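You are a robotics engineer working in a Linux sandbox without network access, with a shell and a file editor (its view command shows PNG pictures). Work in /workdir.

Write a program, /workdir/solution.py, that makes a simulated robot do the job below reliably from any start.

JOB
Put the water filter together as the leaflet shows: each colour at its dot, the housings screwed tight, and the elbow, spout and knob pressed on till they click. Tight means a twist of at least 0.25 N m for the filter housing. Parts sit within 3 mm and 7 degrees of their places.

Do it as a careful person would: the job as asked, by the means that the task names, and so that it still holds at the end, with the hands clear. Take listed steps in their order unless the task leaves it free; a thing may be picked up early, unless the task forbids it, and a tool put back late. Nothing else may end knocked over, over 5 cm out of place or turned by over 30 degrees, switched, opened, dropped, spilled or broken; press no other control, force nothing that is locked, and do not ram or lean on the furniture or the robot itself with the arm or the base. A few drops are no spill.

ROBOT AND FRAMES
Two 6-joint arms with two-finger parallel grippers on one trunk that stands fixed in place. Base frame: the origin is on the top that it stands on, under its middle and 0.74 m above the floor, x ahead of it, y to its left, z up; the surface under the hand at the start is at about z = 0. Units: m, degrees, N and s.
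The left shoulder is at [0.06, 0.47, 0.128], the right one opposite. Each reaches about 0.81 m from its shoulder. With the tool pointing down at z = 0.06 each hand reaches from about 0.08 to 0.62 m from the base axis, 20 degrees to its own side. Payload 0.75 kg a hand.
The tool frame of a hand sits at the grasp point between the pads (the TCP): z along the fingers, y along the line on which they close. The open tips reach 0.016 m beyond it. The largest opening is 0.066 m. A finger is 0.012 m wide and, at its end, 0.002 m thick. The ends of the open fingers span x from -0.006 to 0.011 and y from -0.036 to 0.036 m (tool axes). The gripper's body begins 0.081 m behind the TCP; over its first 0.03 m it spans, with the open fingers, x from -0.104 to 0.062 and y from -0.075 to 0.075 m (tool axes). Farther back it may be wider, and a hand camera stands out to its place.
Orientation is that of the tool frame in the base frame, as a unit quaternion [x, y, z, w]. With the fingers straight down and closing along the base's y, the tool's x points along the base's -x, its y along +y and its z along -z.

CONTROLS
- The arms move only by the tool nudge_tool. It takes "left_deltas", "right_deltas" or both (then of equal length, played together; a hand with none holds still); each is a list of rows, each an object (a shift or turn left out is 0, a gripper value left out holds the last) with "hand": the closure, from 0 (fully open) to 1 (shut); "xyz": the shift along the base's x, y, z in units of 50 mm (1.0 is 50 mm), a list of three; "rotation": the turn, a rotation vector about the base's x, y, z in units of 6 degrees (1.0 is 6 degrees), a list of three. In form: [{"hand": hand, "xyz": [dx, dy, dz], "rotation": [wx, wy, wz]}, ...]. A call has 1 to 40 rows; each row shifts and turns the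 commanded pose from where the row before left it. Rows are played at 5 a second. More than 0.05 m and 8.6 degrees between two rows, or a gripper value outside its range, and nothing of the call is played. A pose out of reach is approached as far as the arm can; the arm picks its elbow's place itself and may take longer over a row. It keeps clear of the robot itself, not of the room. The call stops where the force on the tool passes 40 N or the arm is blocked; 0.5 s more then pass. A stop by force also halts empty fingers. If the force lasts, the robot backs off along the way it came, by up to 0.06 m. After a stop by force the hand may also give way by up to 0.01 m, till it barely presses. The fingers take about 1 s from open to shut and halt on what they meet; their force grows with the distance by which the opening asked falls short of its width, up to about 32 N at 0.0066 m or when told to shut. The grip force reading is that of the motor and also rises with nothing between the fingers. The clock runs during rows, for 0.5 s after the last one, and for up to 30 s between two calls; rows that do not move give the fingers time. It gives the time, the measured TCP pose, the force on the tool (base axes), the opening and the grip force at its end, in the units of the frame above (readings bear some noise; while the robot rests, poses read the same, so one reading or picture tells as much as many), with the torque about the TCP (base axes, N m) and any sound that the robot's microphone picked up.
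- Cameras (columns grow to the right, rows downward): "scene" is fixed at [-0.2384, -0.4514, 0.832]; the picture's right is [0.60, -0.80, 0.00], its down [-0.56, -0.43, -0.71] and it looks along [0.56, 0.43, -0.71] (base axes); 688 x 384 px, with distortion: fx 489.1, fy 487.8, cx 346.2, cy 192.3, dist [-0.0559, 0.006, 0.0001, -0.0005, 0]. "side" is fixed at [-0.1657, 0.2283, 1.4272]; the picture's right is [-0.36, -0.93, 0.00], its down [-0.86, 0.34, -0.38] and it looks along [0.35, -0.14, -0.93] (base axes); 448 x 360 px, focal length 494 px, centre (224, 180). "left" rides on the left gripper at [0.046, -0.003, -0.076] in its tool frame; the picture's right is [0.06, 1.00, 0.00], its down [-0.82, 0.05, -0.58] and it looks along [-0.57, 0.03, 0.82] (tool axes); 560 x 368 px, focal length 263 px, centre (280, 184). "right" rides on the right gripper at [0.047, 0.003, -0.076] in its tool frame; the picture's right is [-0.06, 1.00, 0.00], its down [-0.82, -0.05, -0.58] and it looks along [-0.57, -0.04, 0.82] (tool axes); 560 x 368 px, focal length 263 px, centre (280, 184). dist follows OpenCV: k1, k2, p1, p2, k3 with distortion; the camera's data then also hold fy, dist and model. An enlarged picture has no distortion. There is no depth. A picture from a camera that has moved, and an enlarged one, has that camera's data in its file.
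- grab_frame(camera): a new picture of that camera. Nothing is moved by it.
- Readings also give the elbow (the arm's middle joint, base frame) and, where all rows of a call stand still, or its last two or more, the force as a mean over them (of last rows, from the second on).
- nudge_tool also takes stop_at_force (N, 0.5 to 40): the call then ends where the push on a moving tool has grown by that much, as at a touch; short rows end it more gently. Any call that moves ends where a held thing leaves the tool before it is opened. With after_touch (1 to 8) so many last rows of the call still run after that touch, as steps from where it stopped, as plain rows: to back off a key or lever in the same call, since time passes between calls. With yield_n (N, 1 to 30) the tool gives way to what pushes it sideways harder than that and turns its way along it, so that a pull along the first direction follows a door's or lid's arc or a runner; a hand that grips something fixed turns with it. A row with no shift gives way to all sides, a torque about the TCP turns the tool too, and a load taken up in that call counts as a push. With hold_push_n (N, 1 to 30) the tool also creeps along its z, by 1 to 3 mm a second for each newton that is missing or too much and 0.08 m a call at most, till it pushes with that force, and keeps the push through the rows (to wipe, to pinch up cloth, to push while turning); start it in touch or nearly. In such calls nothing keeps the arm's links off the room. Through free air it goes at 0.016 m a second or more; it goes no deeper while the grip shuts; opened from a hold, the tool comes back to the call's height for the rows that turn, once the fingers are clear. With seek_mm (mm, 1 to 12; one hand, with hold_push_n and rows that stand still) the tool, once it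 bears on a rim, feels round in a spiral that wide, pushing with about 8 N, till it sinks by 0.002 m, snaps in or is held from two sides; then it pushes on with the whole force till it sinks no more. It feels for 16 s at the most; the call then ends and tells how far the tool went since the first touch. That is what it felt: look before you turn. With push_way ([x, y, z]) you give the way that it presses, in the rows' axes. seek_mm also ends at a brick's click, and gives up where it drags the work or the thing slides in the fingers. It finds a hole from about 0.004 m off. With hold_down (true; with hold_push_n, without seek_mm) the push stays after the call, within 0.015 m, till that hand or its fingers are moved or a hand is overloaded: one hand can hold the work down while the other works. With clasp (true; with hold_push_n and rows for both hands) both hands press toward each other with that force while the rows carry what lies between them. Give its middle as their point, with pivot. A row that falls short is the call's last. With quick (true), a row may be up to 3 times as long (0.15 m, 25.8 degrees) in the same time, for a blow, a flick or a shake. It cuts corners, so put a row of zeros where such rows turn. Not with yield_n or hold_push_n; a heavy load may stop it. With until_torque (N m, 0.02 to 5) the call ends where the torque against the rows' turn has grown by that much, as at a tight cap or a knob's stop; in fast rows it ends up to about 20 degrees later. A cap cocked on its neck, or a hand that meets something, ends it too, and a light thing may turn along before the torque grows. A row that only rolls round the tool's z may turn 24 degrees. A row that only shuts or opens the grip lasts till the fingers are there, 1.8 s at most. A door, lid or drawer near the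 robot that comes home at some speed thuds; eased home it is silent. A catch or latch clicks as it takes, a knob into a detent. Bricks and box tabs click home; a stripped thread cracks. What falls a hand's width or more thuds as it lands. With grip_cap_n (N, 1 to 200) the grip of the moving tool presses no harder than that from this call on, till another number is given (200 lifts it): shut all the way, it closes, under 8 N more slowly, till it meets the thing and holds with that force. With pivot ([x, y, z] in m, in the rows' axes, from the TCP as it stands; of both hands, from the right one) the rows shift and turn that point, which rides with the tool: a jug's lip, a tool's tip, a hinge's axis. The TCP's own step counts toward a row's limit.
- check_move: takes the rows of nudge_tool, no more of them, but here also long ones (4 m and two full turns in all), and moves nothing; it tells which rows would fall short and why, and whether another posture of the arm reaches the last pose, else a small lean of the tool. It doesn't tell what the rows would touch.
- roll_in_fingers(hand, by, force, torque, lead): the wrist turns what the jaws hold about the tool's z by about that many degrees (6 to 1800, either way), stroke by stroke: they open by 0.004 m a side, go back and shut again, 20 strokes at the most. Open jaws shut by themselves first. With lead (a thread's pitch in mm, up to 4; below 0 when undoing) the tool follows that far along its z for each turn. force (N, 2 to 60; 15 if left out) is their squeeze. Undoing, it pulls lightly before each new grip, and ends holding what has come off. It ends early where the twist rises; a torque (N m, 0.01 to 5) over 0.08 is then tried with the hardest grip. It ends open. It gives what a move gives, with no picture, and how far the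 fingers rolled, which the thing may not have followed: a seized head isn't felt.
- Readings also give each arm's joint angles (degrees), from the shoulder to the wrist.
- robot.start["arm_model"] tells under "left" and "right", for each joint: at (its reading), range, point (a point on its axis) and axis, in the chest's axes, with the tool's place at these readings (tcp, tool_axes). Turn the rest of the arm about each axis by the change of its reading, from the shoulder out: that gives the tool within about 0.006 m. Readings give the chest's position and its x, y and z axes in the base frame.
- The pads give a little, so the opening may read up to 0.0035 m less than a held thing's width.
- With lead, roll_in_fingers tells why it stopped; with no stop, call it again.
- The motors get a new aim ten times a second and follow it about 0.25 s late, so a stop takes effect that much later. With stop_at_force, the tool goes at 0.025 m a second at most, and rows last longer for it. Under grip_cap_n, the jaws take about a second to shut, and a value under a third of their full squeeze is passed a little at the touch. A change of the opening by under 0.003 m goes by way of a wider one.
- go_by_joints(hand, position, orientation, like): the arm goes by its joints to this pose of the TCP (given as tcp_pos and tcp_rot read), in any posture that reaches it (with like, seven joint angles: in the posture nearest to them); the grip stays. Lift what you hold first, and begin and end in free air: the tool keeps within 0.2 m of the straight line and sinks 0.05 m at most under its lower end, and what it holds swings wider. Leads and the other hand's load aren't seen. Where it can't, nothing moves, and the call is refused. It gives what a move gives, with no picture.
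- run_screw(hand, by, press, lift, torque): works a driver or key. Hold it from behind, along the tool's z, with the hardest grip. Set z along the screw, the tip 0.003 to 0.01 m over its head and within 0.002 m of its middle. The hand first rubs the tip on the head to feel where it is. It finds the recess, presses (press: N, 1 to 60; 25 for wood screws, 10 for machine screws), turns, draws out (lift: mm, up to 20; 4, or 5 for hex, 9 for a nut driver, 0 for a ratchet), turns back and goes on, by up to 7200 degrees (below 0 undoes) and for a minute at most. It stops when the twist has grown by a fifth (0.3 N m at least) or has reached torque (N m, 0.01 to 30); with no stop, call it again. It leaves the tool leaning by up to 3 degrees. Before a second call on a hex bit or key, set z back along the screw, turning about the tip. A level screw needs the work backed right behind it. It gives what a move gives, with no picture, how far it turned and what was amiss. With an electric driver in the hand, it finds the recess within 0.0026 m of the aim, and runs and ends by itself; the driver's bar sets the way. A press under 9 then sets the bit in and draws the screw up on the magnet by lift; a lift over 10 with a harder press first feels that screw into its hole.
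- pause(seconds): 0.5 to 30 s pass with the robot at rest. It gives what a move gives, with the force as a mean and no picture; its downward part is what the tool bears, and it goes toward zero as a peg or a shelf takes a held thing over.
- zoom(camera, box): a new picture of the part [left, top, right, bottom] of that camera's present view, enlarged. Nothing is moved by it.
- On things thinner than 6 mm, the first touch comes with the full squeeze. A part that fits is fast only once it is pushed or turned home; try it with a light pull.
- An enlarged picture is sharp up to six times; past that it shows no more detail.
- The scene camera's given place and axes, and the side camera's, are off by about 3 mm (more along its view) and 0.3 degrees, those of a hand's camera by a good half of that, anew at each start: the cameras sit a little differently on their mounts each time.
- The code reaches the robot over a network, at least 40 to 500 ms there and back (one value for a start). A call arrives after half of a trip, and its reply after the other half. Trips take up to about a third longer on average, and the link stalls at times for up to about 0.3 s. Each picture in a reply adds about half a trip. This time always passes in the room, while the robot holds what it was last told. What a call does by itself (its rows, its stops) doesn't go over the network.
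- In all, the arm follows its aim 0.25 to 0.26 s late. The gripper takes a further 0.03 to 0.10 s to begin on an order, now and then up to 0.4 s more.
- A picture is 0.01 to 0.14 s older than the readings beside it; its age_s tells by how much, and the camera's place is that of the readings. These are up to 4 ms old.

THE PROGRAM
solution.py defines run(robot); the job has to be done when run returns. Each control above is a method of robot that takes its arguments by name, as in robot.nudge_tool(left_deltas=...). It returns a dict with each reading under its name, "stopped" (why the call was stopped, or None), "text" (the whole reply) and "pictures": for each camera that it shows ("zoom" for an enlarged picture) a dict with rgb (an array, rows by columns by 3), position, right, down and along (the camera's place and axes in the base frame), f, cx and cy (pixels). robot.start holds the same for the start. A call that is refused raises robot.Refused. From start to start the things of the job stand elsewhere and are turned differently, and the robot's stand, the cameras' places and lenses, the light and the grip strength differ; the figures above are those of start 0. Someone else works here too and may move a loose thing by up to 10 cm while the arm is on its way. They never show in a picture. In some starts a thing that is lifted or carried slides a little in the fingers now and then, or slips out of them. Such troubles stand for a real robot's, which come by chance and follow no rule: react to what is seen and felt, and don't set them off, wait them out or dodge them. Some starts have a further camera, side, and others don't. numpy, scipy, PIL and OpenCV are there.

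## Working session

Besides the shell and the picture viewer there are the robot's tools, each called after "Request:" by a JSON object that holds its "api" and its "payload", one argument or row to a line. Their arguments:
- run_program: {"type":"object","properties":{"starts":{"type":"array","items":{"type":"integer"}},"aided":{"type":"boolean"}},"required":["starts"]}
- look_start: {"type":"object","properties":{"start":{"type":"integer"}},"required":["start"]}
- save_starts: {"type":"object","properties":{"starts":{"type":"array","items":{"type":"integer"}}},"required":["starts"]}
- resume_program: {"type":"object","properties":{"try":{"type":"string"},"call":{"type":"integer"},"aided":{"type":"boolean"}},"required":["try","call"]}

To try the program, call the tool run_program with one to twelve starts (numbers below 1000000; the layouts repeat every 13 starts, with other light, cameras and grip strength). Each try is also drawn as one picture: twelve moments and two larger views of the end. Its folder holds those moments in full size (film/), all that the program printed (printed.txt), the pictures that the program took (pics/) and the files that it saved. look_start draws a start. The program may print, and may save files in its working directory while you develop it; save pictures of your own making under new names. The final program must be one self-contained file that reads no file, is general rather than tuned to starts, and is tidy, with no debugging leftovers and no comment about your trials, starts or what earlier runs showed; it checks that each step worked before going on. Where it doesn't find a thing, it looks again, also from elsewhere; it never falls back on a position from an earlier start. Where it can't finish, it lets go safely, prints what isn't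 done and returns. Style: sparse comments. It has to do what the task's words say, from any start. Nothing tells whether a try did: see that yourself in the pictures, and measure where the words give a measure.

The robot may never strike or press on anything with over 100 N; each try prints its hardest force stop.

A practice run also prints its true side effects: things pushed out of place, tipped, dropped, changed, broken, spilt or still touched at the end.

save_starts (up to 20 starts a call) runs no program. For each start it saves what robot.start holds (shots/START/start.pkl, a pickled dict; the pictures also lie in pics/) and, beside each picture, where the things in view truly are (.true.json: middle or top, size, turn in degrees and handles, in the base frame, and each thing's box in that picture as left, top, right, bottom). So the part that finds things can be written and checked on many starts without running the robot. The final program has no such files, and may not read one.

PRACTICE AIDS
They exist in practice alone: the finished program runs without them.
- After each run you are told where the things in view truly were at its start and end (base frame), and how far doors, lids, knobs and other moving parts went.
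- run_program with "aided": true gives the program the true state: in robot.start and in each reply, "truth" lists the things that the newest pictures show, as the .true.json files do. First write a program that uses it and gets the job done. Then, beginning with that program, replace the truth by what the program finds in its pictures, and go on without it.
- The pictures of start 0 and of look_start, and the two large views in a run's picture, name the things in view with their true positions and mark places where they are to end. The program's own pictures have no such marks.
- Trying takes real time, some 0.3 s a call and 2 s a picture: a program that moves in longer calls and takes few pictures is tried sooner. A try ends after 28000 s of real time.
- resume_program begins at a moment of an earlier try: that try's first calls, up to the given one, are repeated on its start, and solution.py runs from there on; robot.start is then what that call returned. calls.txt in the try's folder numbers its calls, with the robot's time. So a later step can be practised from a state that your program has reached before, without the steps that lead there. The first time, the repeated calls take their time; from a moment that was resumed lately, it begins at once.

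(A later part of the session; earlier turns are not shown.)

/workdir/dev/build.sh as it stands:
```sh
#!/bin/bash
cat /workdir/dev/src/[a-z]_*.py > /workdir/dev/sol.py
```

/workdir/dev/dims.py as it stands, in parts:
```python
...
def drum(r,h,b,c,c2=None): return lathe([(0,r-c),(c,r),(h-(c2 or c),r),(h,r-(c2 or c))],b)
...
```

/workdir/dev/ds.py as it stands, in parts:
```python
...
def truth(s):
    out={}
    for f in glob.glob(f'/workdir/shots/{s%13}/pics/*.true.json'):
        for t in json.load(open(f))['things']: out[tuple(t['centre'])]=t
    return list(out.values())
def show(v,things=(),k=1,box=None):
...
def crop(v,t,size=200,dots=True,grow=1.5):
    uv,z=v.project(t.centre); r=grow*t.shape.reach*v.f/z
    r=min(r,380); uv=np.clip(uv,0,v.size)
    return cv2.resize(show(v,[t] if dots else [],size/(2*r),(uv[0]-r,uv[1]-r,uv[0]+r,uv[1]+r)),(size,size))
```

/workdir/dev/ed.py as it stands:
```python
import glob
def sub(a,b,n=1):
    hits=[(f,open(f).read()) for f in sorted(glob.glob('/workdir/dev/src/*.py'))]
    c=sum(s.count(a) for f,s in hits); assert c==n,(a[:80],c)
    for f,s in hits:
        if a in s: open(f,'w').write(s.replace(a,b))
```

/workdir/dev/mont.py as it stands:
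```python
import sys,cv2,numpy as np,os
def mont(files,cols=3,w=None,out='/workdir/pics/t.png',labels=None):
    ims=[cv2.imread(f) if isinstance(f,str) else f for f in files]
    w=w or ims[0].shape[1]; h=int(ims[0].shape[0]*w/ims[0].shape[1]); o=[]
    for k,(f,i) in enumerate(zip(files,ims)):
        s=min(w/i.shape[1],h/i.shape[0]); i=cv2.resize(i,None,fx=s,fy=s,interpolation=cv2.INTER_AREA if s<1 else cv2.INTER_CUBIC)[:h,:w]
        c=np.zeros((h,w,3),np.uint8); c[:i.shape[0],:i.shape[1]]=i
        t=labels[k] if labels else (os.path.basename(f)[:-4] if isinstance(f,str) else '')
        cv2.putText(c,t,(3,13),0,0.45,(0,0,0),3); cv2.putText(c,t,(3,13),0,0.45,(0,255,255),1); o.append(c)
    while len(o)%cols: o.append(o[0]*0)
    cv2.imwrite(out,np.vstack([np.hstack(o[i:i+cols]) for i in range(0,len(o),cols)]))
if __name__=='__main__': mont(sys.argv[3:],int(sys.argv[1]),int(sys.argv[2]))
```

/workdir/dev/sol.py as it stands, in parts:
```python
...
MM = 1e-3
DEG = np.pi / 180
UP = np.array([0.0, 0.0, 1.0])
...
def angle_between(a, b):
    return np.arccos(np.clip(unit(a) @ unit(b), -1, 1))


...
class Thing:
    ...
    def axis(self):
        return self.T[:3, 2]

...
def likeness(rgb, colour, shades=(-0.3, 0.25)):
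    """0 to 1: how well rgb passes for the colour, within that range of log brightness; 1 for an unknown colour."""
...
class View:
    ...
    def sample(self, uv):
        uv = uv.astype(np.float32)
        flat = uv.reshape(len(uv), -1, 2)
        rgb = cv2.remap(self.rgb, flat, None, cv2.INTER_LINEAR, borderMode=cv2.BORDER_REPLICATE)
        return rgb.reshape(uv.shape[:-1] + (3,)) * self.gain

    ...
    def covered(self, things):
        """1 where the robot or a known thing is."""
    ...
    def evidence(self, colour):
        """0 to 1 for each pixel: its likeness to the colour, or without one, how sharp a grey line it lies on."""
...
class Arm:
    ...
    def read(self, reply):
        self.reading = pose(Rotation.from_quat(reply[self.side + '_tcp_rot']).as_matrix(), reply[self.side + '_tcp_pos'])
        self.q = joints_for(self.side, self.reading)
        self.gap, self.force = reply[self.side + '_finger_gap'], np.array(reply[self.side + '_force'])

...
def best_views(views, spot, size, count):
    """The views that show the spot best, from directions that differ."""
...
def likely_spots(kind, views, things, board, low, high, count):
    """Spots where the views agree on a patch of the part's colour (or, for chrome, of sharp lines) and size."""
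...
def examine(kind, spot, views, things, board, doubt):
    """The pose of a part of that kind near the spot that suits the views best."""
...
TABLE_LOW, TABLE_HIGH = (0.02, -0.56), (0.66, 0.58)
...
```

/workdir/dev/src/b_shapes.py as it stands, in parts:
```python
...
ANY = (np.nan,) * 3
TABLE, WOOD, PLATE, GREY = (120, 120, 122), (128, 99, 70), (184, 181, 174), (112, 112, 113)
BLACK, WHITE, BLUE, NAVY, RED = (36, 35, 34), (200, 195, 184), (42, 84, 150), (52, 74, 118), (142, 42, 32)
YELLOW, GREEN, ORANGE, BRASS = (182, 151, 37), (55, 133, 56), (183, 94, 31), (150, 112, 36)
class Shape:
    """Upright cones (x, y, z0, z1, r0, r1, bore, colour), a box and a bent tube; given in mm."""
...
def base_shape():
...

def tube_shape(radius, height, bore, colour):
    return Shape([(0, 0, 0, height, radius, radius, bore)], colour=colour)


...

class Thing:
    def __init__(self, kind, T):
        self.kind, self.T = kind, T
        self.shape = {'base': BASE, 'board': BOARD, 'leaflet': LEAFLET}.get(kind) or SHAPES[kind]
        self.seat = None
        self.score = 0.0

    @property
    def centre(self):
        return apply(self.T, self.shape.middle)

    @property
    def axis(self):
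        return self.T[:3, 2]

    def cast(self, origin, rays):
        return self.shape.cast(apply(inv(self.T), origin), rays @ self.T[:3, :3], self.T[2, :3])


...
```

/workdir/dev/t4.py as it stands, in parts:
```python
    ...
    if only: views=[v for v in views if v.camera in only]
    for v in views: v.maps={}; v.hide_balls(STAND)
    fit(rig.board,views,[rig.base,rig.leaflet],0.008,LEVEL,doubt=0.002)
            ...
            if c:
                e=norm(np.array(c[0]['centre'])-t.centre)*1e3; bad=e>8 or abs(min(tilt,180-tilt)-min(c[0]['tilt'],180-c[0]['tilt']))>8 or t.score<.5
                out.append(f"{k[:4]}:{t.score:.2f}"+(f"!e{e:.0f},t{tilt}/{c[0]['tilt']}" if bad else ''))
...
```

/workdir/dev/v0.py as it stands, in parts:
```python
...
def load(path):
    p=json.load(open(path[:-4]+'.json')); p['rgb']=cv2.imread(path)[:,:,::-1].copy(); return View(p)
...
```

View /workdir/pics/t.png

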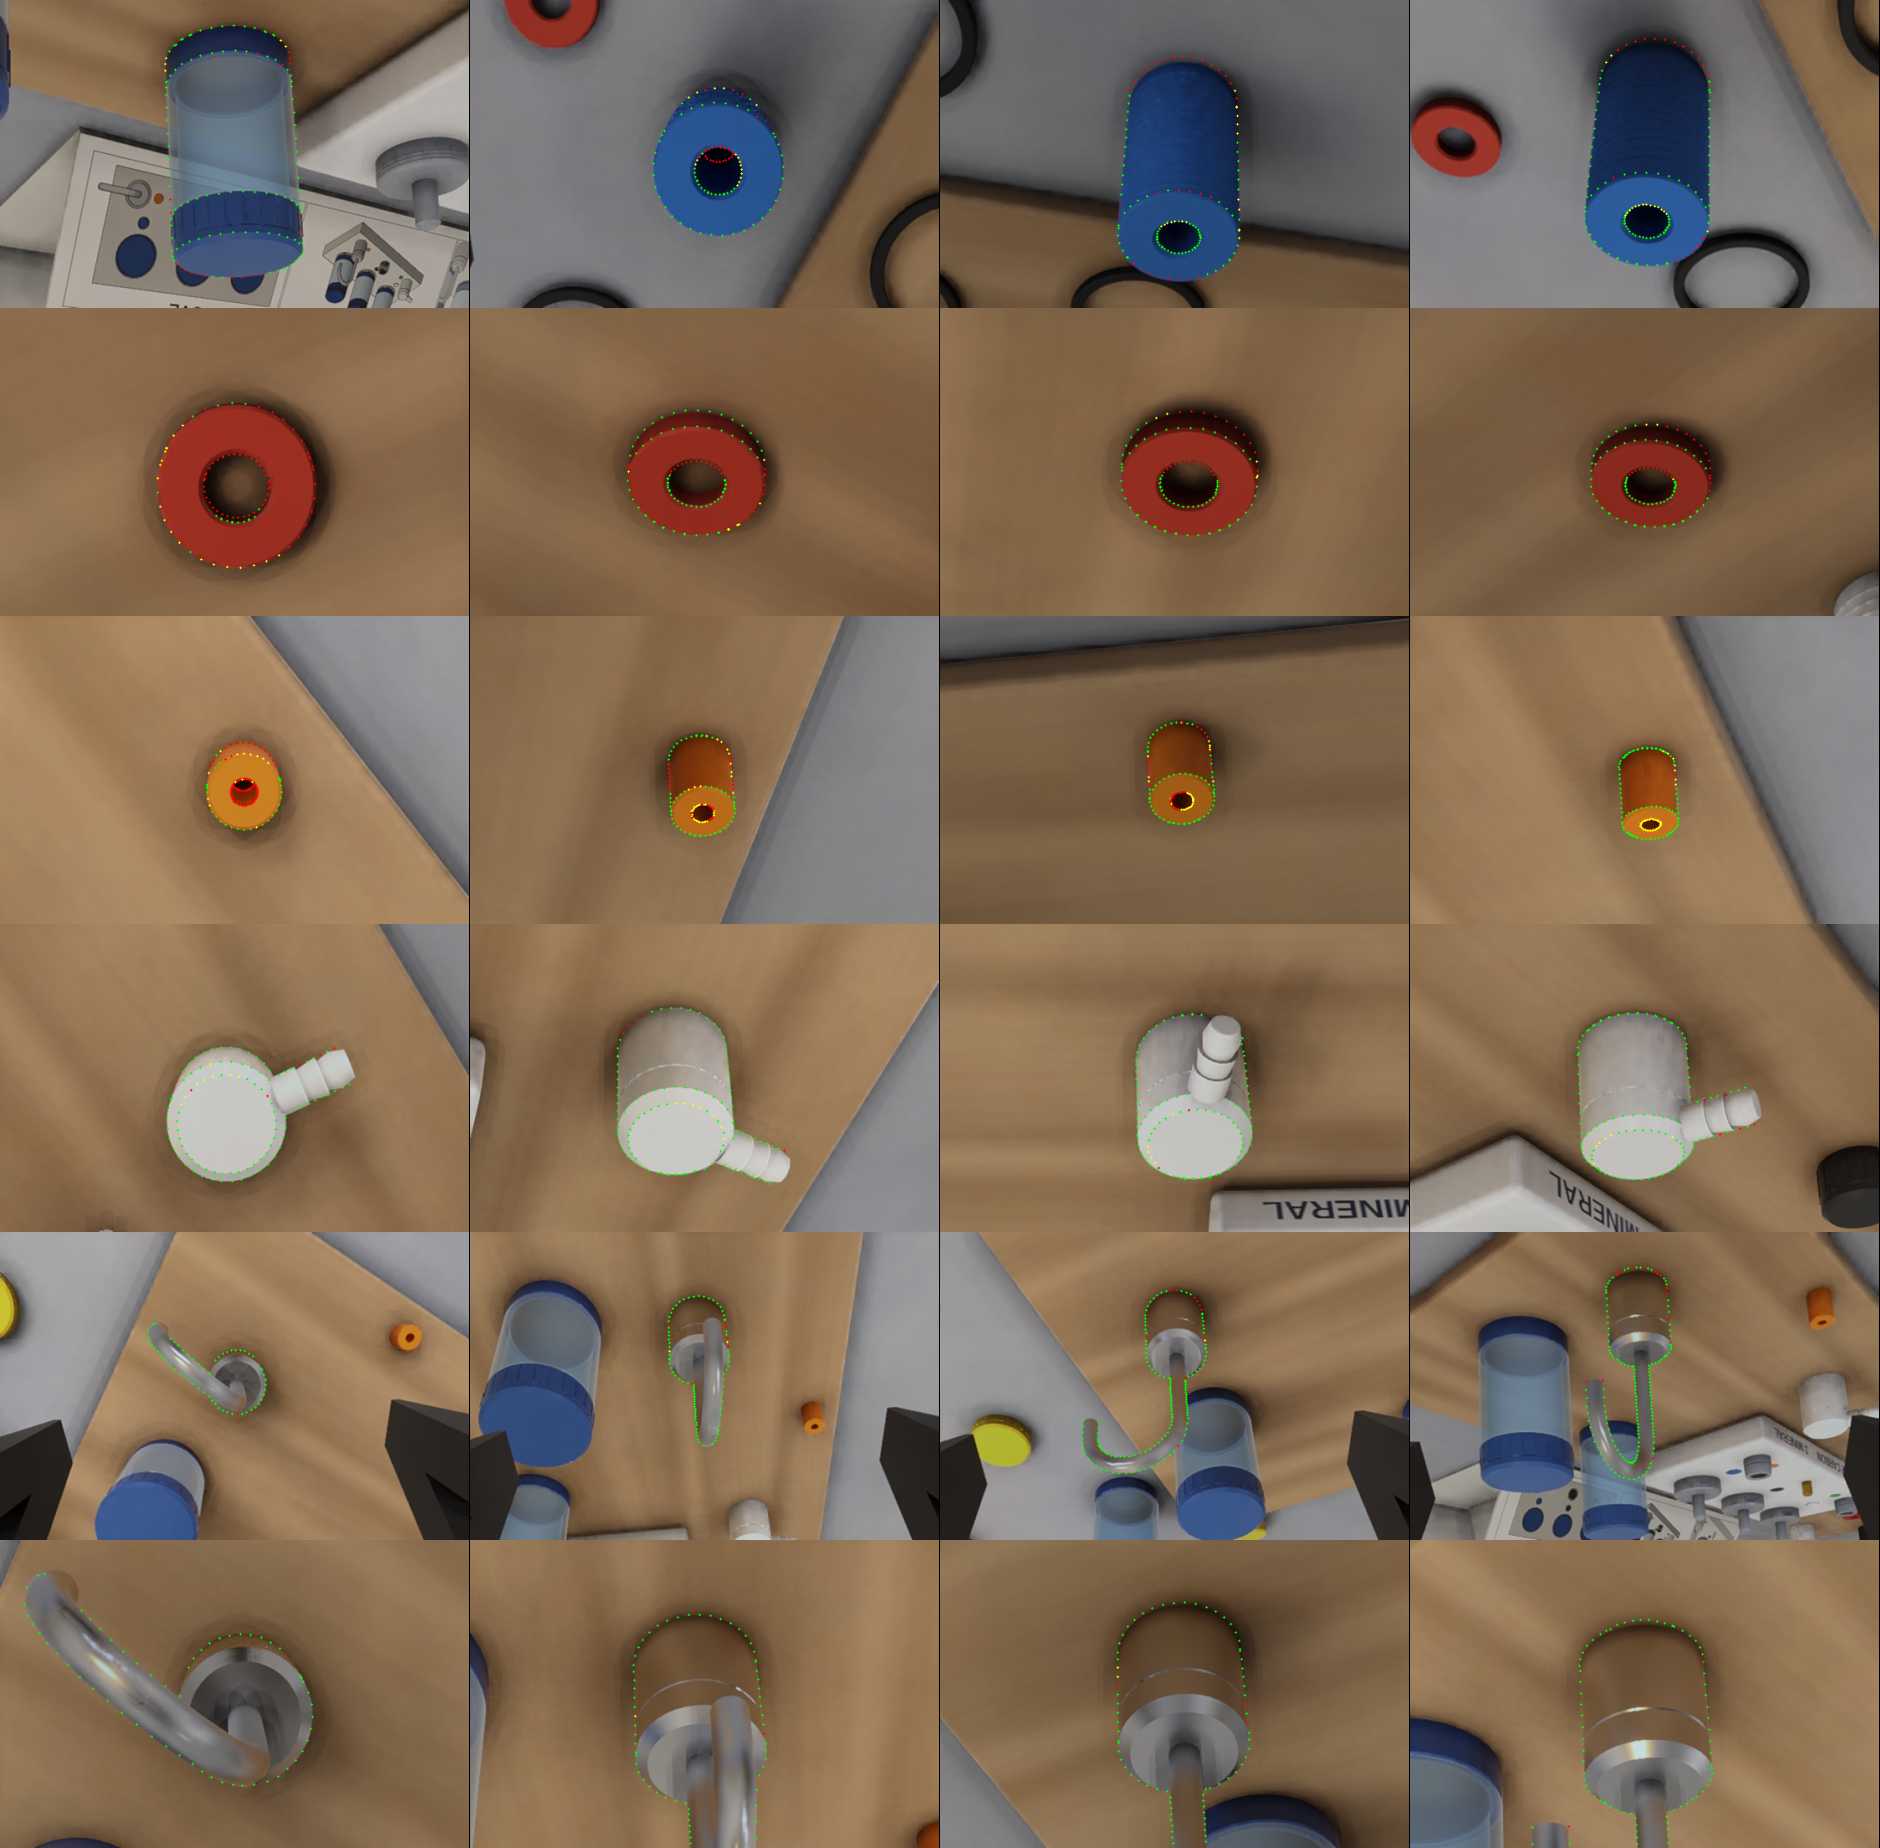

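```bash
cd /workdir/dev; python3 - <<'E'
from ed import sub
s=open('src/b_shapes.py').read()
a=s.index("def tube_shape"); b=s.index("class Thing")
s=s[:a]+'''def drum(radius, z0, z1, bore=0, low=0, high=0):
    """A cylinder whose lower and upper edges may be chamfered."""
    profile = [(z0, radius - low), (z0 + low, radius), (z1 - high, radius), (z1, radius - high)]
    return [(0, 0, a, b, ra, rb, bore) for (a, ra), (b, rb) in zip(profile, profile[1:]) if b > a]


def spout_neck():
    arc = [(24 - 24 * np.cos(a), 0, 87 + 24 * np.sin(a), 4) for a in np.linspace(0, np.pi, 24)]
    return [(0, 0, z, 4) for z in np.linspace(41, 84, 15)] + arc + [(48, 0, z, 4) for z in (84, 81, 78)]


BASE = base_shape()
BOARD = Shape(box=(150, 400, 12), colour=WOOD)
LEAFLET = Shape(box=(148.5, 209, 2), colour=(200, 197, 190))
SHAPES = {
    'seal': Shape(drum(27.5, 0, 5, 23.3, 0.9, 0.9), colour=BLACK),
    'washer': Shape(drum(14.9, 0, 5.8, 6.5), colour=RED),
    'sediment cartridge': Shape(drum(18, 0, 61.8, 6.5), colour=WHITE),
    'carbon cartridge': Shape(drum(18, 0, 61.8, 6.5), colour=BLACK),
    'mineral cartridge': Shape(drum(18, 0, 61.8, 6.5), colour=BLUE),
    'cap': Shape(drum(21.9, 0, 12, 0, 0.8, 0.8), colour=YELLOW),
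    'housing': Shape(drum(27, 0, 11.7) + [(0, 0, 11.7, 70.5, 27, 27, 0, ANY)] + drum(27, 70.5, 89, high=2), colour=NAVY),
    'flow limiter': Shape(drum(7, 0, 17.8, 2.5), colour=GREEN),
    'check valve': Shape(drum(7, 0, 17.8, 2.5), colour=ORANGE),
    'elbow': Shape(drum(16.5, 0, 38, high=3), tube=[(x, 0, 32, 5) for x in np.linspace(18, 35, 8)], colour=WHITE),
    'spout': Shape(drum(16.5, 0, 38, high=3), tube=spout_neck()),
    'knob': Shape(drum(14, 0, 20, high=2), colour=BLACK),
}


'''+s[b:]
open('src/b_shapes.py','w').write(s)
E
./build.sh; sed -i 's/for v in views: v.maps={}; v.hide_balls(STAND)/for v in views: v.maps={}; v.hide_balls(STAND); v.balance(rig.things())/' t4.py; (python3 t4.py "[0,1,2,3,4,5,6]" > /tmp/a.txt & python3 t4.py "[7,8,9,10,11,12]" > /tmp/b.txt; wait); cat /tmp/a.txt /tmp/b.txt
```

```text
0 [0.367 0.02 ] 19 s hous:0.72? hous:0.58 hous:0.57? cap:0.68 cap:0.67 cap:0.45!e3,t32/33 mine:0.50!e4,t1/0 wash:0.57 wash:0.55 wash:0.40!e4,t44/44 flow:0.59 chec:0.36!e4,t0/0 carb:0.85 seal:0.77 MISSING-seal knob:0.63?t33 sedi:0.80 elbo:0.81?t90 spou:0.42?t91
1 [0.367 0.018] 17 s hous:0.74? hous:0.68 hous:0.62? cap:0.66 cap:0.62 cap:0.59 mine:0.59 wash:0.52 wash:0.49!e3,t0/0 wash:0.40!e3,t0/0 flow:0.51 chec:0.57 carb:0.81 seal:0.88 MISSING-seal knob:0.59? sedi:0.82 elbo:0.77? spou:0.37?t93
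2 [0.314 0.014] 18 s hous:0.75? hous:0.66 hous:0.66 cap:0.57 cap:0.56 cap:0.52 mine:0.58 wash:0.52 wash:0.42!e3,t0/0 wash:0.38? flow:0.54 chec:0.46!e3,t0/0 carb:0.84 seal:0.90 MISSING-seal knob:0.74?t80 sedi:0.75 elbo:0.73? spou:0.39?t90
3 [0.364 0.017] 18 s hous:0.73? hous:0.67? hous:0.65 cap:0.54 cap:0.52 cap:0.50!e5,t0/0 mine:0.58 wash:0.60 wash:0.57 wash:0.51 flow:0.60 chec:0.42!e4,t0/0 carb:0.87 seal:0.74 seal:0.66 MISSING-seal knob:0.63?t94 sedi:0.76 elbo:0.71? spou:0.42?
4 [0.309 0.015] 15 s hous:0.67 hous:0.67?t91 hous:0.64? cap:0.62 cap:0.53 cap:0.48!e3,t21/21 mine:0.49!e8,t90/90 wash:0.50!e8,t0/0 wash:0.35!e6,t33/29 wash:0.34!e6,t0/0 flow:0.46!e4,t0/0 chec:0.61 carb:0.79 seal:0.67 seal:0.66!e10,t0/20 seal:0.64!e9,t0/15 knob:0.81? sedi:0.78 elbo:0.72? spou:0.79?
5 [0.366 0.014] 14 s hous:0.74?t90 hous:0.70?t90 hous:0.67 cap:0.63 cap:0.55 cap:0.53 mine:0.65 wash:0.54 wash:0.47!e2,t0/0 wash:0.44!e2,t0/0 flow:0.45!e2,t91/90 chec:0.45!e1,t0/0 carb:0.82 seal:0.81 seal:0.75 seal:0.63 knob:0.66? sedi:0.79 elbo:0.82? spou:0.83?
6 [0.315 0.016] 19 s hous:0.64 hous:0.62? hous:0.51?t91 cap:0.63 cap:0.62 cap:0.53 mine:0.48!e1,t0/0 wash:0.51 wash:0.50!e3,t0/0 wash:0.42!e1,t0/0 flow:0.45!e1,t0/0 chec:0.36!e2,t0/0 carb:0.84 seal:0.92 MISSING-seal knob:0.65? sedi:0.77 elbo:0.82? spou:0.40?t92
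7 [0.365 0.018] 19 s hous:0.71? hous:0.63 hous:0.62? cap:0.58 cap:0.57 cap:0.55 mine:0.64 wash:0.50!e2,t0/0 wash:0.45!e4,t0/0 wash:0.36!e2,t38/36 flow:0.45!e4,t0/0 chec:0.38!e5,t94/90 carb:0.87 seal:0.83 seal:0.70 MISSING-seal knob:0.85? sedi:0.76 elbo:0.78? spou:0.73?
8 [0.362 0.017] 19 s hous:0.73?t89 hous:0.65 hous:0.61? cap:0.70 cap:0.68 cap:0.61 mine:0.53 wash:0.43!e8,t0/0 wash:0.42!e7,t0/0 wash:0.36!e7,t43/42 flow:0.36!e9,t0/0 chec:0.43!e5,t0/0 carb:0.65 MISSING-seal knob:0.31?t96 sedi:0.61 elbo:0.76? spou:0.40?
9 [0.365 0.018] 18 s hous:0.72 hous:0.66? hous:0.51?t88 cap:0.71 cap:0.68 cap:0.65 mine:0.64 wash:0.63 wash:0.55 wash:0.49!e2,t0/0 flow:0.43!e4,t0/0 chec:0.42!e3,t87/90 carb:0.83 seal:0.86 seal:0.55 MISSING-seal knob:0.69?t89 sedi:0.80 elbo:0.78? spou:0.39?t94
10 [0.365 0.017] 18 s hous:0.80?t90 hous:0.72? hous:0.67 cap:0.67 cap:0.58 cap:0.42!e5,t0/0 mine:0.52 wash:0.53 wash:0.45!e2,t0/0 wash:0.43!e1,t0/0 flow:0.48!e1,t0/0 chec:0.46!e2,t0/0 carb:0.83 seal:0.78 seal:0.72 MISSING-seal knob:0.76? sedi:0.80 elbo:0.79? spou:0.83?
11 [0.364 0.016] 20 s hous:0.66 hous:0.57? hous:0.53? cap:0.61 cap:0.60 cap:0.44!e3,t31/32 mine:0.60 wash:0.50 wash:0.47!e2,t0/0 wash:0.43!e3,t0/0 flow:0.46!e2,t0/0 chec:0.61 carb:0.84 seal:0.83 seal:0.78 MISSING-seal knob:0.55? sedi:0.74 elbo:0.72? spou:0.80?
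12 [0.316 0.014] 19 s hous:0.72? hous:0.61?t89 MISSING-housing cap:0.67 cap:0.61 cap:0.58 mine:0.50!e1,t0/0 wash:0.50!e3,t0/0 wash:0.49!e2,t0/0 wash:0.41!e4,t0/0 flow:0.48!e2,t0/0 chec:0.43!e1,t0/0 carb:0.78 seal:0.74 MISSING-seal knob:0.62? sedi:0.79 elbo:0.80? spou:0.40?
```

```bash
cd /workdir/dev; cat > t9.py <<'E'
from ds import *
import sys
s=int(sys.argv[1]); k=sys.argv[2]
rig,views=pickle.load(open(f'/tmp/found{s}.pkl','rb')); tr=truth(s)
print([np.round(t['centre'],3).tolist() for t in tr if k in t['name']])
order=[t.kind for t in rig.parts]
things=[t for t in rig.things() if t.kind!=k]
ims=[];lab=[]
for spot in likely_spots(k,views,things,rig.board,TABLE_LOW,TABLE_HIGH,6):
    t=examine(k,spot,views,things,rig.board,1.5*MM); print(spot,t.centre,round(t.score,2),round(angle_between(t.axis,UP)/DEG))
    for v in best_views(views,spot,SHAPES[k].radius,4): ims.append(crop(v,t,200)); lab.append(f'{t.score:.2f} {v.camera}')
mont(ims,8,200,labels=lab)
E
python3 t9.py 1 seal
```

```text
[[0.157, 0.114, 0.003], [0.261, 0.208, 0.015], [0.274, 0.11, 0.015]]
[0.158 0.118 0.003] [0.16  0.116 0.003] 0.88 0
[0.59  0.226 0.003] [0.589 0.21  0.002] 0.16 0
[0.044 0.034 0.003] [0.027 0.024 0.003] 0.13 0
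[0.452 0.43  0.003] [0.45  0.425 0.015] 0.07 28
[0.176 0.514 0.003] [0.187 0.492 0.003] 0.04 0
[0.62  0.232 0.003] [0.636 0.22  0.002] 0.03 0
```

View /workdir/pics/t.png

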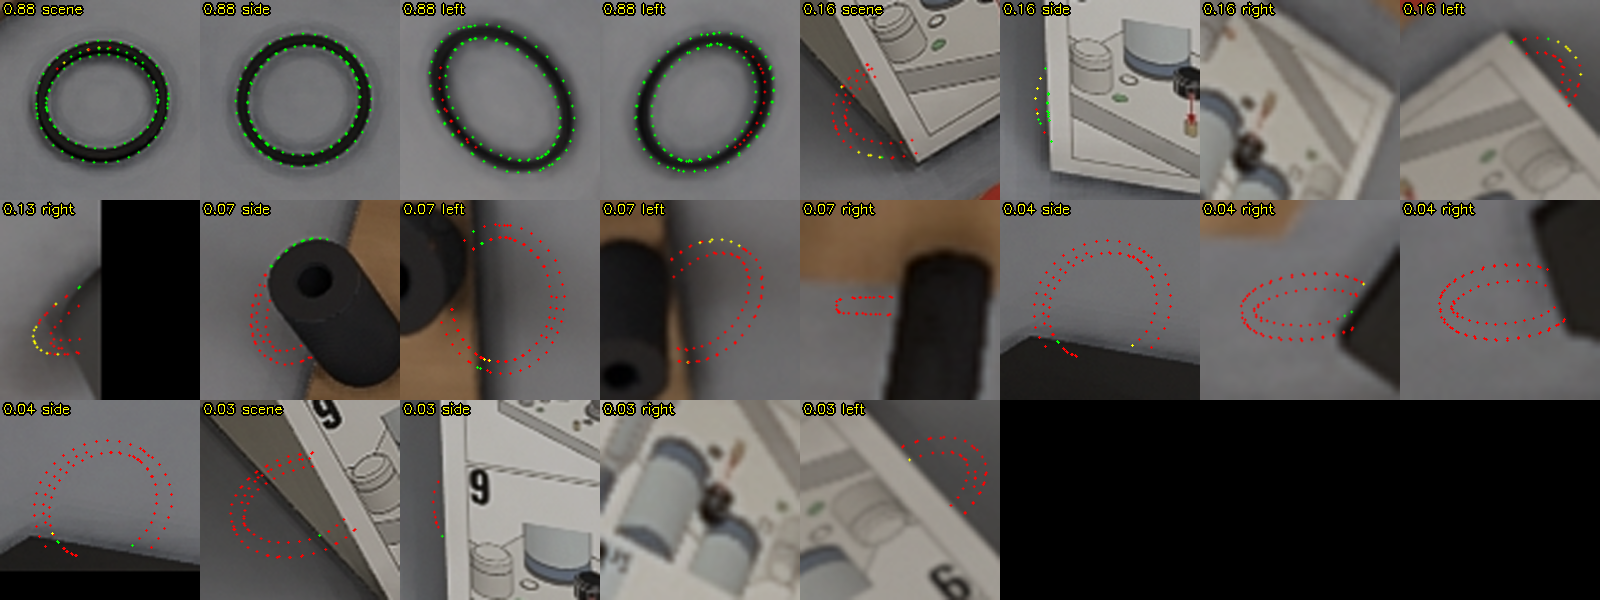

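```bash
cd /workdir/dev; cat > t10.py <<'E'
from ds import *
import collections
D=collections.defaultdict(list)
for s in range(13):
    rig,views=pickle.load(open(f'/tmp/found{s}.pkl','rb'))
    for t in rig.parts:
        if t.score<(.6 if t.kind in('seal','knob','spout') else .33) or (t.kind=='knob' and t.axis[2]<.9): continue
        for e in t.edges:
            if e.scale<900: continue
            ok=np.abs(e.miss)<e.blur
            for k,sg in ((0,-1),(1,1)):
                m=e.own[k]&ok&~np.isnan(e.colours[k,:,0])
                if m.sum():
                    uv=e.uv+e.normal*e.miss[:,None]
                    D[t.kind].append(np.c_[e.view.sample(uv+sg*2*e.normal)[m],e.colours[k][m]])
pickle.dump(dict(D),open('/tmp/cols.pkl','wb'))
for k,v in D.items():
    v=np.vstack(v); seen,exp=v[:,:3],v[:,3:]; L=seen.max(1)
    print(k,len(v),'like',np.percentile(likeness(seen,exp,(-.6,.35)),[10,25,50,75]).round(2),'light',np.percentile(np.log((L+8)/(exp.max(1)+8)),[5,25,50,75,95]).round(2))
    qs=np.percentile(L,[2,15,35,65,85,98])
    print('   ',*[f"{np.median(seen[(L>=a)&(L<=b)],0).round().astype(int)}" for a,b in zip(qs,qs[1:])])
    ch=np.log(seen+10); ch=np.c_[ch[:,0]-ch[:,1],ch[:,2]-ch[:,1]]
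    print('   sd',*[f"{ch[(L>=a)&(L<=b)].std(0).round(2)}" for a,b in zip(qs,qs[1:])])
E
python3 t10.py
```

```text
housing 7854 like [0.14 0.52 0.85 0.96] light [-0.81 -0.24 -0.08  0.08  0.31]
    [25 25 35] [34 42 64] [43 57 89] [ 48  67 105] [ 55  77 118]
   sd [0.12 0.15] [0.12 0.14] [0.1  0.09] [0.08 0.07] [0.09 0.07]
cap 4906 like [0.36 0.61 0.83 0.95] light [-0.57 -0.19 -0.07  0.    0.11]
    [74 54 14] [117  95  25] [158 137  39] [175 151  43] [187 161  49]
   sd [0.06 0.29] [0.06 0.26] [0.04 0.16] [0.02 0.12] [0.02 0.13]
mineral cartridge 3307 like [0.19 0.68 0.92 0.98] light [-0.52 -0.14 -0.06  0.02  0.26]
    [ 3 14 39] [18 33 68] [ 36  69 124] [ 41  80 141] [ 44  84 150]
   sd [0.15 0.21] [0.11 0.11] [0.07 0.06] [0.04 0.03] [0.04 0.03]
washer 7197 like [0.36 0.79 0.94 0.98] light [-0.51 -0.14 -0.04  0.01  0.13]
    [44 11  7] [75 24 17] [131  41  31] [139  44  33] [146  46  34]
   sd [0.28 0.13] [0.28 0.11] [0.09 0.04] [0.05 0.03] [0.05 0.03]
flow limiter 3409 like [0.01 0.45 0.85 0.93] light [-0.73 -0.24 -0.06 -0.02  0.04]
    [ 2 31  3] [27 55 23] [ 52 122  56] [ 55 129  60] [ 63 135  65]
   sd [0.33 0.26] [0.38 0.24] [0.15 0.09] [0.08 0.04] [0.09 0.05]
check valve 3004 like [0.02 0.41 0.8  0.93] light [-0.49 -0.17 -0.04  0.03  0.1 ]
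    [53 10  0] [74 29  7] [155  90  29] [183  99  35] [192 104  34]
   sd [0.36 0.27] [0.23 0.23] [0.09 0.16] [0.04 0.08] [0.03 0.09]
carbon cartridge 3825 like [0.66 0.84 0.93 0.97] light [-0.7  -0.14 -0.01  0.09  0.25]
    [4 4 4] [15 15 15] [29 28 28] [36 35 36] [40 39 39]
   sd [0.05 0.06] [0.05 0.06] [0.04 0.04] [0.03 0.03] [0.03 0.03]
seal 4472 like [0.73 0.89 0.96 0.99] light [-0.5  -0.33 -0.25 -0.12  0.31]
    [14 13 13] [21 20 19] [25 24 23] [28 27 26] [32 30 29]
   sd [0.06 0.06] [0.05 0.05] [0.03 0.03] [0.03 0.04] [0.04 0.04]
sediment cartridge 4797 like [0.89 0.94 0.98 0.99] light [-0.25 -0.09 -0.02  0.09  0.3 ]
    [70 68 61] [97 94 89] [168 165 159] [189 186 178] [202 200 190]
   sd [0.03 0.04] [0.03 0.04] [0.02 0.03] [0.01 0.02] [0.01 0.02]
elbow 4996 like [0.86 0.93 0.97 0.99] light [-0.26 -0.11 -0.04  0.06  0.25]
    [113 106  97] [147 142 136] [170 166 161] [184 181 176] [193 190 186]
   sd [0.04 0.05] [0.02 0.03] [0.02 0.02] [0.01 0.02] [0.01 0.02]
knob 835 like [0.17 0.66 0.87 0.96] light [-0.24  0.05  0.16  0.32  0.52]
    [19 16 15] [30 27 26] [39 37 36] [44 42 40] [54 50 48]
   sd [0.11 0.12] [0.1  0.12] [0.06 0.07] [0.06 0.07] [0.05 0.06]
```

```bash
cd /workdir/dev; python3 - <<'E'
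from ed import sub
sub("points, half = grid.reshape(-1, 3), 0.85 * np.hypot(shape.radius, shape.height / 3)","points, half = grid.reshape(-1, 3), max(0.85 * np.hypot(shape.radius, shape.height / 3), 1.2 * shape.cones[0, 6])")
E
./build.sh; python3 t9.py 1 seal | head -5;  for s in 0 2 3 6 8 9 12; do echo $s; python3 t9.py $s spout | tail -n +2 | head -3; done; python3 t9.py 1 spout
```

```text
[[0.157, 0.114, 0.003], [0.261, 0.208, 0.015], [0.274, 0.11, 0.015]]
[0.158 0.118 0.003] [0.16  0.116 0.003] 0.88 0
[0.602 0.226 0.003] [0.589 0.21  0.002] 0.16 0
[0.176 0.52  0.003] [0.176 0.492 0.003] 0.04 0
[0.038 0.046 0.003] [0.028 0.035 0.003] 0.06 0
0
[0.38 0.28 0.03] [0.38  0.233 0.026] 0.4 91
[0.296 0.178 0.03 ] [0.294 0.191 0.027] 0.42 91
[0.272 0.19  0.03 ] [0.293 0.185 0.029] 0.37 91
2
[0.23 0.04 0.03] [0.227 0.049 0.028] 0.38 89
[0.398 0.358 0.03 ] [0.413 0.374 0.027] 0.39 90
[0.218 0.262 0.03 ] [0.186 0.306 0.03 ] 0.29 0
3
[0.23 0.04 0.03] [0.228 0.046 0.024] 0.41 87
[0.26 0.19 0.03] [0.239 0.216 0.031] 0.43 1
[0.236 0.184 0.03 ] [0.236 0.197 0.028] 0.39 90
6
[0.248 0.28  0.03 ] [0.247 0.293 0.031] 0.37 0
[0.224 0.292 0.03 ] [0.223 0.308 0.03 ] 0.33 0
[0.26  0.304 0.03 ] [0.239 0.311 0.027] 0.36 89
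8
[0.446 0.328 0.03 ] [0.435 0.355 0.03 ] 0.33 0
[0.29  0.358 0.03 ] [0.309 0.371 0.03 ] 0.38 1
[0.422 0.334 0.03 ] [0.429 0.359 0.031] 0.39 0
9
[0.422 0.25  0.03 ] [0.418 0.265 0.026] 0.35 93
[0.404 0.268 0.03 ] [0.415 0.258 0.028] 0.29 92
[0.446 0.262 0.03 ] [0.419 0.207 0.027] 0.4 94
12
[0.284 0.136 0.03 ] [0.276 0.157 0.032] 0.4 0
[0.248 0.322 0.03 ] [0.233 0.333 0.031] 0.37 0
[ 0.482 -0.224  0.018] [ 0.486 -0.22   0.015] 0.35 93
[]
[0.272 0.19  0.03 ] [0.259 0.214 0.029] 0.37 93
[0.29  0.094 0.03 ] [0.277 0.094 0.031] 0.34 0
[0.26  0.094 0.03 ] [0.266 0.114 0.025] 0.33 84
[0.248 0.19  0.03 ] [0.26  0.216 0.026] 0.37 92
[0.278 0.214 0.03 ] [0.249 0.21  0.031] 0.39 1
[ 0.308 -0.308  0.03 ] [ 0.307 -0.314  0.031] 0.82 1
```

View /workdir/pics/t.png

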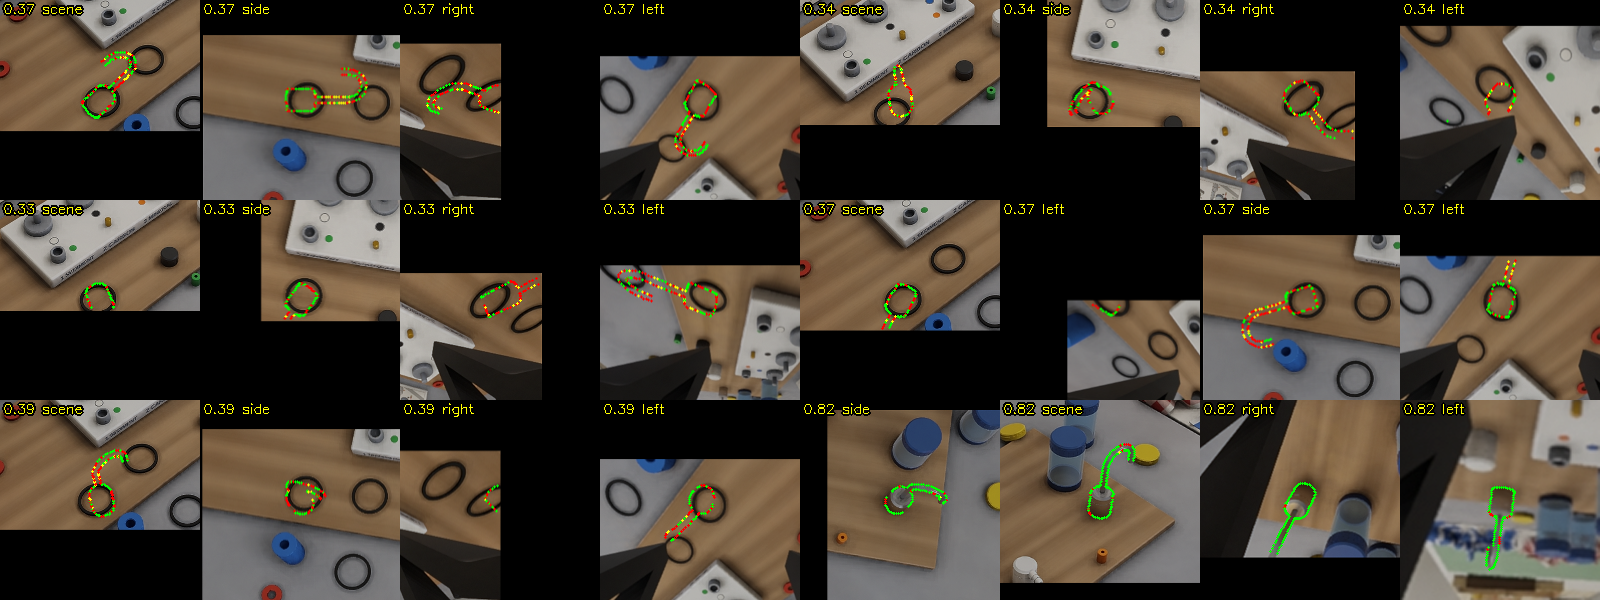

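```bash
cd /workdir/dev; cat > t11.py <<'E'
from ds import *
rig,views=pickle.load(open(f'/tmp/found1.pkl','rb'))
spot=np.array([.261,.208,.015]); ims=[]
for v in best_views(views,spot,.03,4):
    e=v.evidence(SHAPES['seal'].colour); c=v.covered([t for t in rig.things() if t.kind not in ('seal','spout')])
    ims+=[show(v),np.dstack([c*100,e*255,e*255]).astype(np.uint8)]
mont(ims,4,400)
E
python3 t11.py
```

```text
(no output)
```

View /workdir/pics/t.png

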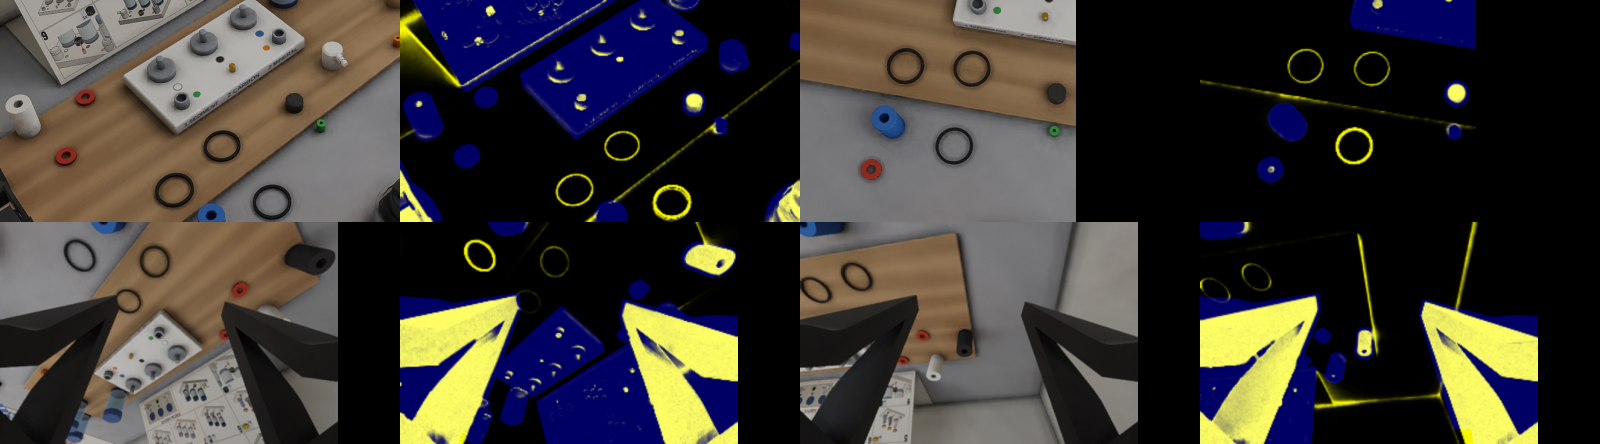

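```bash
cd /workdir/dev; python3 - <<'E'
from ed import sub
sub("""            if np.isnan(colour[0]):
                light =""","""            if colour.max() < 50:
                self.maps[key] = (255 * np.clip((78 - self.rgb.max(2) * self.gain.mean()) / 30, 0, 1)).astype(np.uint8)
            elif np.isnan(colour[0]):
                light =""")
E
./build.sh; sed -i 's/or t.score<.5$/or t.score<.33/' t4.py; (python3 t4.py "[0,1,2,3,4,5,6]" > /tmp/a.txt & python3 t4.py "[7,8,9,10,11,12]" > /tmp/b.txt; wait); cat /tmp/a.txt /tmp/b.txt | sed 's/:0\./:/g'
```

```text
0 [0.367 0.02 ] 22 s hous:72? hous:58 hous:57? cap:68 cap:67 cap:45 mine:50 wash:57 wash:55 wash:40 flow:59 chec:36 carb:85 seal:72 seal:72 seal:54 knob:63?t33 sedi:80 elbo:81?t90 spou:43?
1 [0.367 0.018] 16 s hous:74? hous:68 hous:62? cap:66 cap:62 cap:59 mine:59 wash:52 wash:49 wash:40 flow:51 chec:57 carb:81 seal:88 seal:63 seal:59 knob:59? sedi:82 elbo:77? spou:82?
2 [0.314 0.014] 17 s hous:75? hous:66 hous:66 cap:57 cap:56 cap:52 mine:58 wash:52 wash:42 wash:38? flow:54 chec:46 carb:84 seal:90 seal:51 seal:44 knob:74?t80 sedi:75 elbo:73? spou:84?
3 [0.364 0.017] 16 s hous:73? hous:67? hous:65 cap:54 cap:52 cap:50 mine:58 wash:60 wash:57 wash:51 flow:60 chec:42 carb:87 seal:74 seal:74 seal:66 knob:63?t94 sedi:76 elbo:71? spou:79?
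4 [0.309 0.015] 14 s hous:67 hous:67?t91 hous:64? cap:62 cap:53 cap:48 mine:49!e8,t90/90 wash:50 wash:35 wash:34 flow:46 chec:61 carb:79 seal:67 seal:66!e10,t0/20 seal:65 knob:81? sedi:78 elbo:72? spou:79?
5 [0.366 0.014] 13 s hous:74?t90 hous:70?t90 hous:67 cap:63 cap:55 cap:53 mine:65 wash:54 wash:47 wash:44 flow:45 chec:45 carb:82 seal:81 seal:75 seal:64 knob:66? sedi:79 elbo:82? spou:83?
6 [0.315 0.016] 17 s hous:64 hous:62? hous:51?t91 cap:63 cap:62 cap:53 mine:48 wash:51 wash:50 wash:42 flow:45 chec:36 carb:84 seal:92 seal:81 seal:60 knob:65? sedi:77 elbo:82? spou:43?t92
7 [0.365 0.018] 16 s hous:71? hous:63 hous:62? cap:58 cap:57 cap:55 mine:64 wash:50 wash:45 wash:36 flow:45 chec:38 carb:87 seal:83 seal:70 seal:52 knob:85? sedi:76 elbo:78? spou:73?
8 [0.362 0.017] 23 s hous:73?t89 hous:65 hous:61? cap:70 cap:68 cap:61 mine:53 wash:43!e8,t0/0 wash:42 wash:36 flow:36!e9,t0/0 chec:43 carb:65 seal:60 seal:35 seal:34 knob:48?t24 sedi:61 elbo:76? spou:59?
9 [0.365 0.018] 15 s hous:72 hous:66? hous:51?t88 cap:71 cap:68 cap:65 mine:64 wash:63 wash:55 wash:49 flow:43 chec:42 carb:83 seal:86 seal:67 seal:63 knob:69?t89 sedi:80 elbo:78? spou:83?
10 [0.365 0.017] 16 s hous:80?t90 hous:72? hous:67 cap:67 cap:58 cap:42 mine:52 wash:53 wash:45 wash:43 flow:48 chec:46 carb:83 seal:79 seal:72 seal:57 knob:76? sedi:80 elbo:79? spou:83?
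11 [0.364 0.016] 18 s hous:66 hous:57? hous:53? cap:61 cap:60 cap:44 mine:60 wash:50 wash:47 wash:43 flow:46 chec:61 carb:84 seal:83 seal:78 seal:67 knob:55? sedi:74 elbo:72? spou:80?
12 [0.316 0.014] 19 s hous:72? hous:61?t89 MISSING-housing cap:67 cap:61 cap:58 mine:50 wash:50 wash:49 wash:41 flow:48 chec:43 carb:78 seal:81 seal:74 seal:58 knob:62? sedi:79 elbo:80? spou:35?t93
```

```bash
cd /workdir/dev; cat > t12.py <<'E'
from ds import *
import sys
ims=[];lab=[]
for s,k in eval(sys.argv[1]):
    rig,views=pickle.load(open(f'/tmp/found{s}.pkl','rb'))
    t=sorted([t for t in rig.parts if k in t.kind],key=lambda t:t.score)[0]
    for v in (best_views(views,t.centre,t.shape.radius,3)+[None]*3)[:3]:
        ims.append(crop(v,t,170) if v else np.zeros((170,170,3),np.uint8)); lab.append(f'{s} {t.kind[:5]} {t.score:.2f} {v and v.camera}')
    print(s,k,t.centre,[(e.view.camera,len(e)) for e in t.edges])
mont(ims,9,170,labels=lab)
E
python3 t12.py "[(0,'knob'),(2,'knob'),(3,'knob'),(8,'knob'),(9,'knob'),(8,'seal'),(8,'spout'),(8,'sedi'),(8,'flow'),(12,'hous'),(6,'hous'),(9,'hous'),(0,'spout'),(6,'spout'),(12,'spout')]"
```

```text
0 knob [0.203 0.103 0.017] [('scene', 52), ('side', 41), ('right', 57), ('left', 58)]
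2 knob [0.032 0.373 0.014] [('side', 16), ('side', 22)]
3 knob [ 0.034 -0.374  0.014] [('side', 16), ('side', 16)]
8 knob [0.219 0.049 0.018] [('side', 25), ('left', 26), ('left', 29), ('left', 18)]
9 knob [ 0.202 -0.037  0.015] [('scene', 50), ('side', 55), ('right', 51), ('right', 50)]
8 seal [0.303 0.383 0.015] [('side', 110), ('left', 126), ('left', 116), ('right', 113)]
8 spout [ 0.19  -0.256  0.019] [('scene', 100), ('side', 66), ('right', 103), ('left', 120)]
8 sedi [0.374 0.22  0.043] [('side', 90), ('left', 55), ('right', 64), ('left', 88)]
8 flow [0.257 0.226 0.022] [('side', 51), ('left', 46), ('left', 41), ('right', 51)]
12 hous [ 0.425 -0.438  0.025] [('side', 122), ('right', 79), ('right', 79), ('left', 53)]
6 hous [ 0.385 -0.456  0.026] [('side', 109), ('right', 103), ('right', 106), ('left', 73)]
9 hous [ 0.543 -0.41   0.026] [('side', 109), ('right', 65), ('right', 103), ('right', 100)]
0 spout [0.523 0.16  0.019] [('side', 89), ('scene', 89), ('left', 87), ('left', 60)]
6 spout [ 0.474 -0.019  0.026] [('side', 98), ('scene', 110), ('left', 87), ('left', 77)]
12 spout [ 0.486 -0.22   0.015] [('scene', 83), ('side', 105), ('right', 98), ('right', 42)]
```

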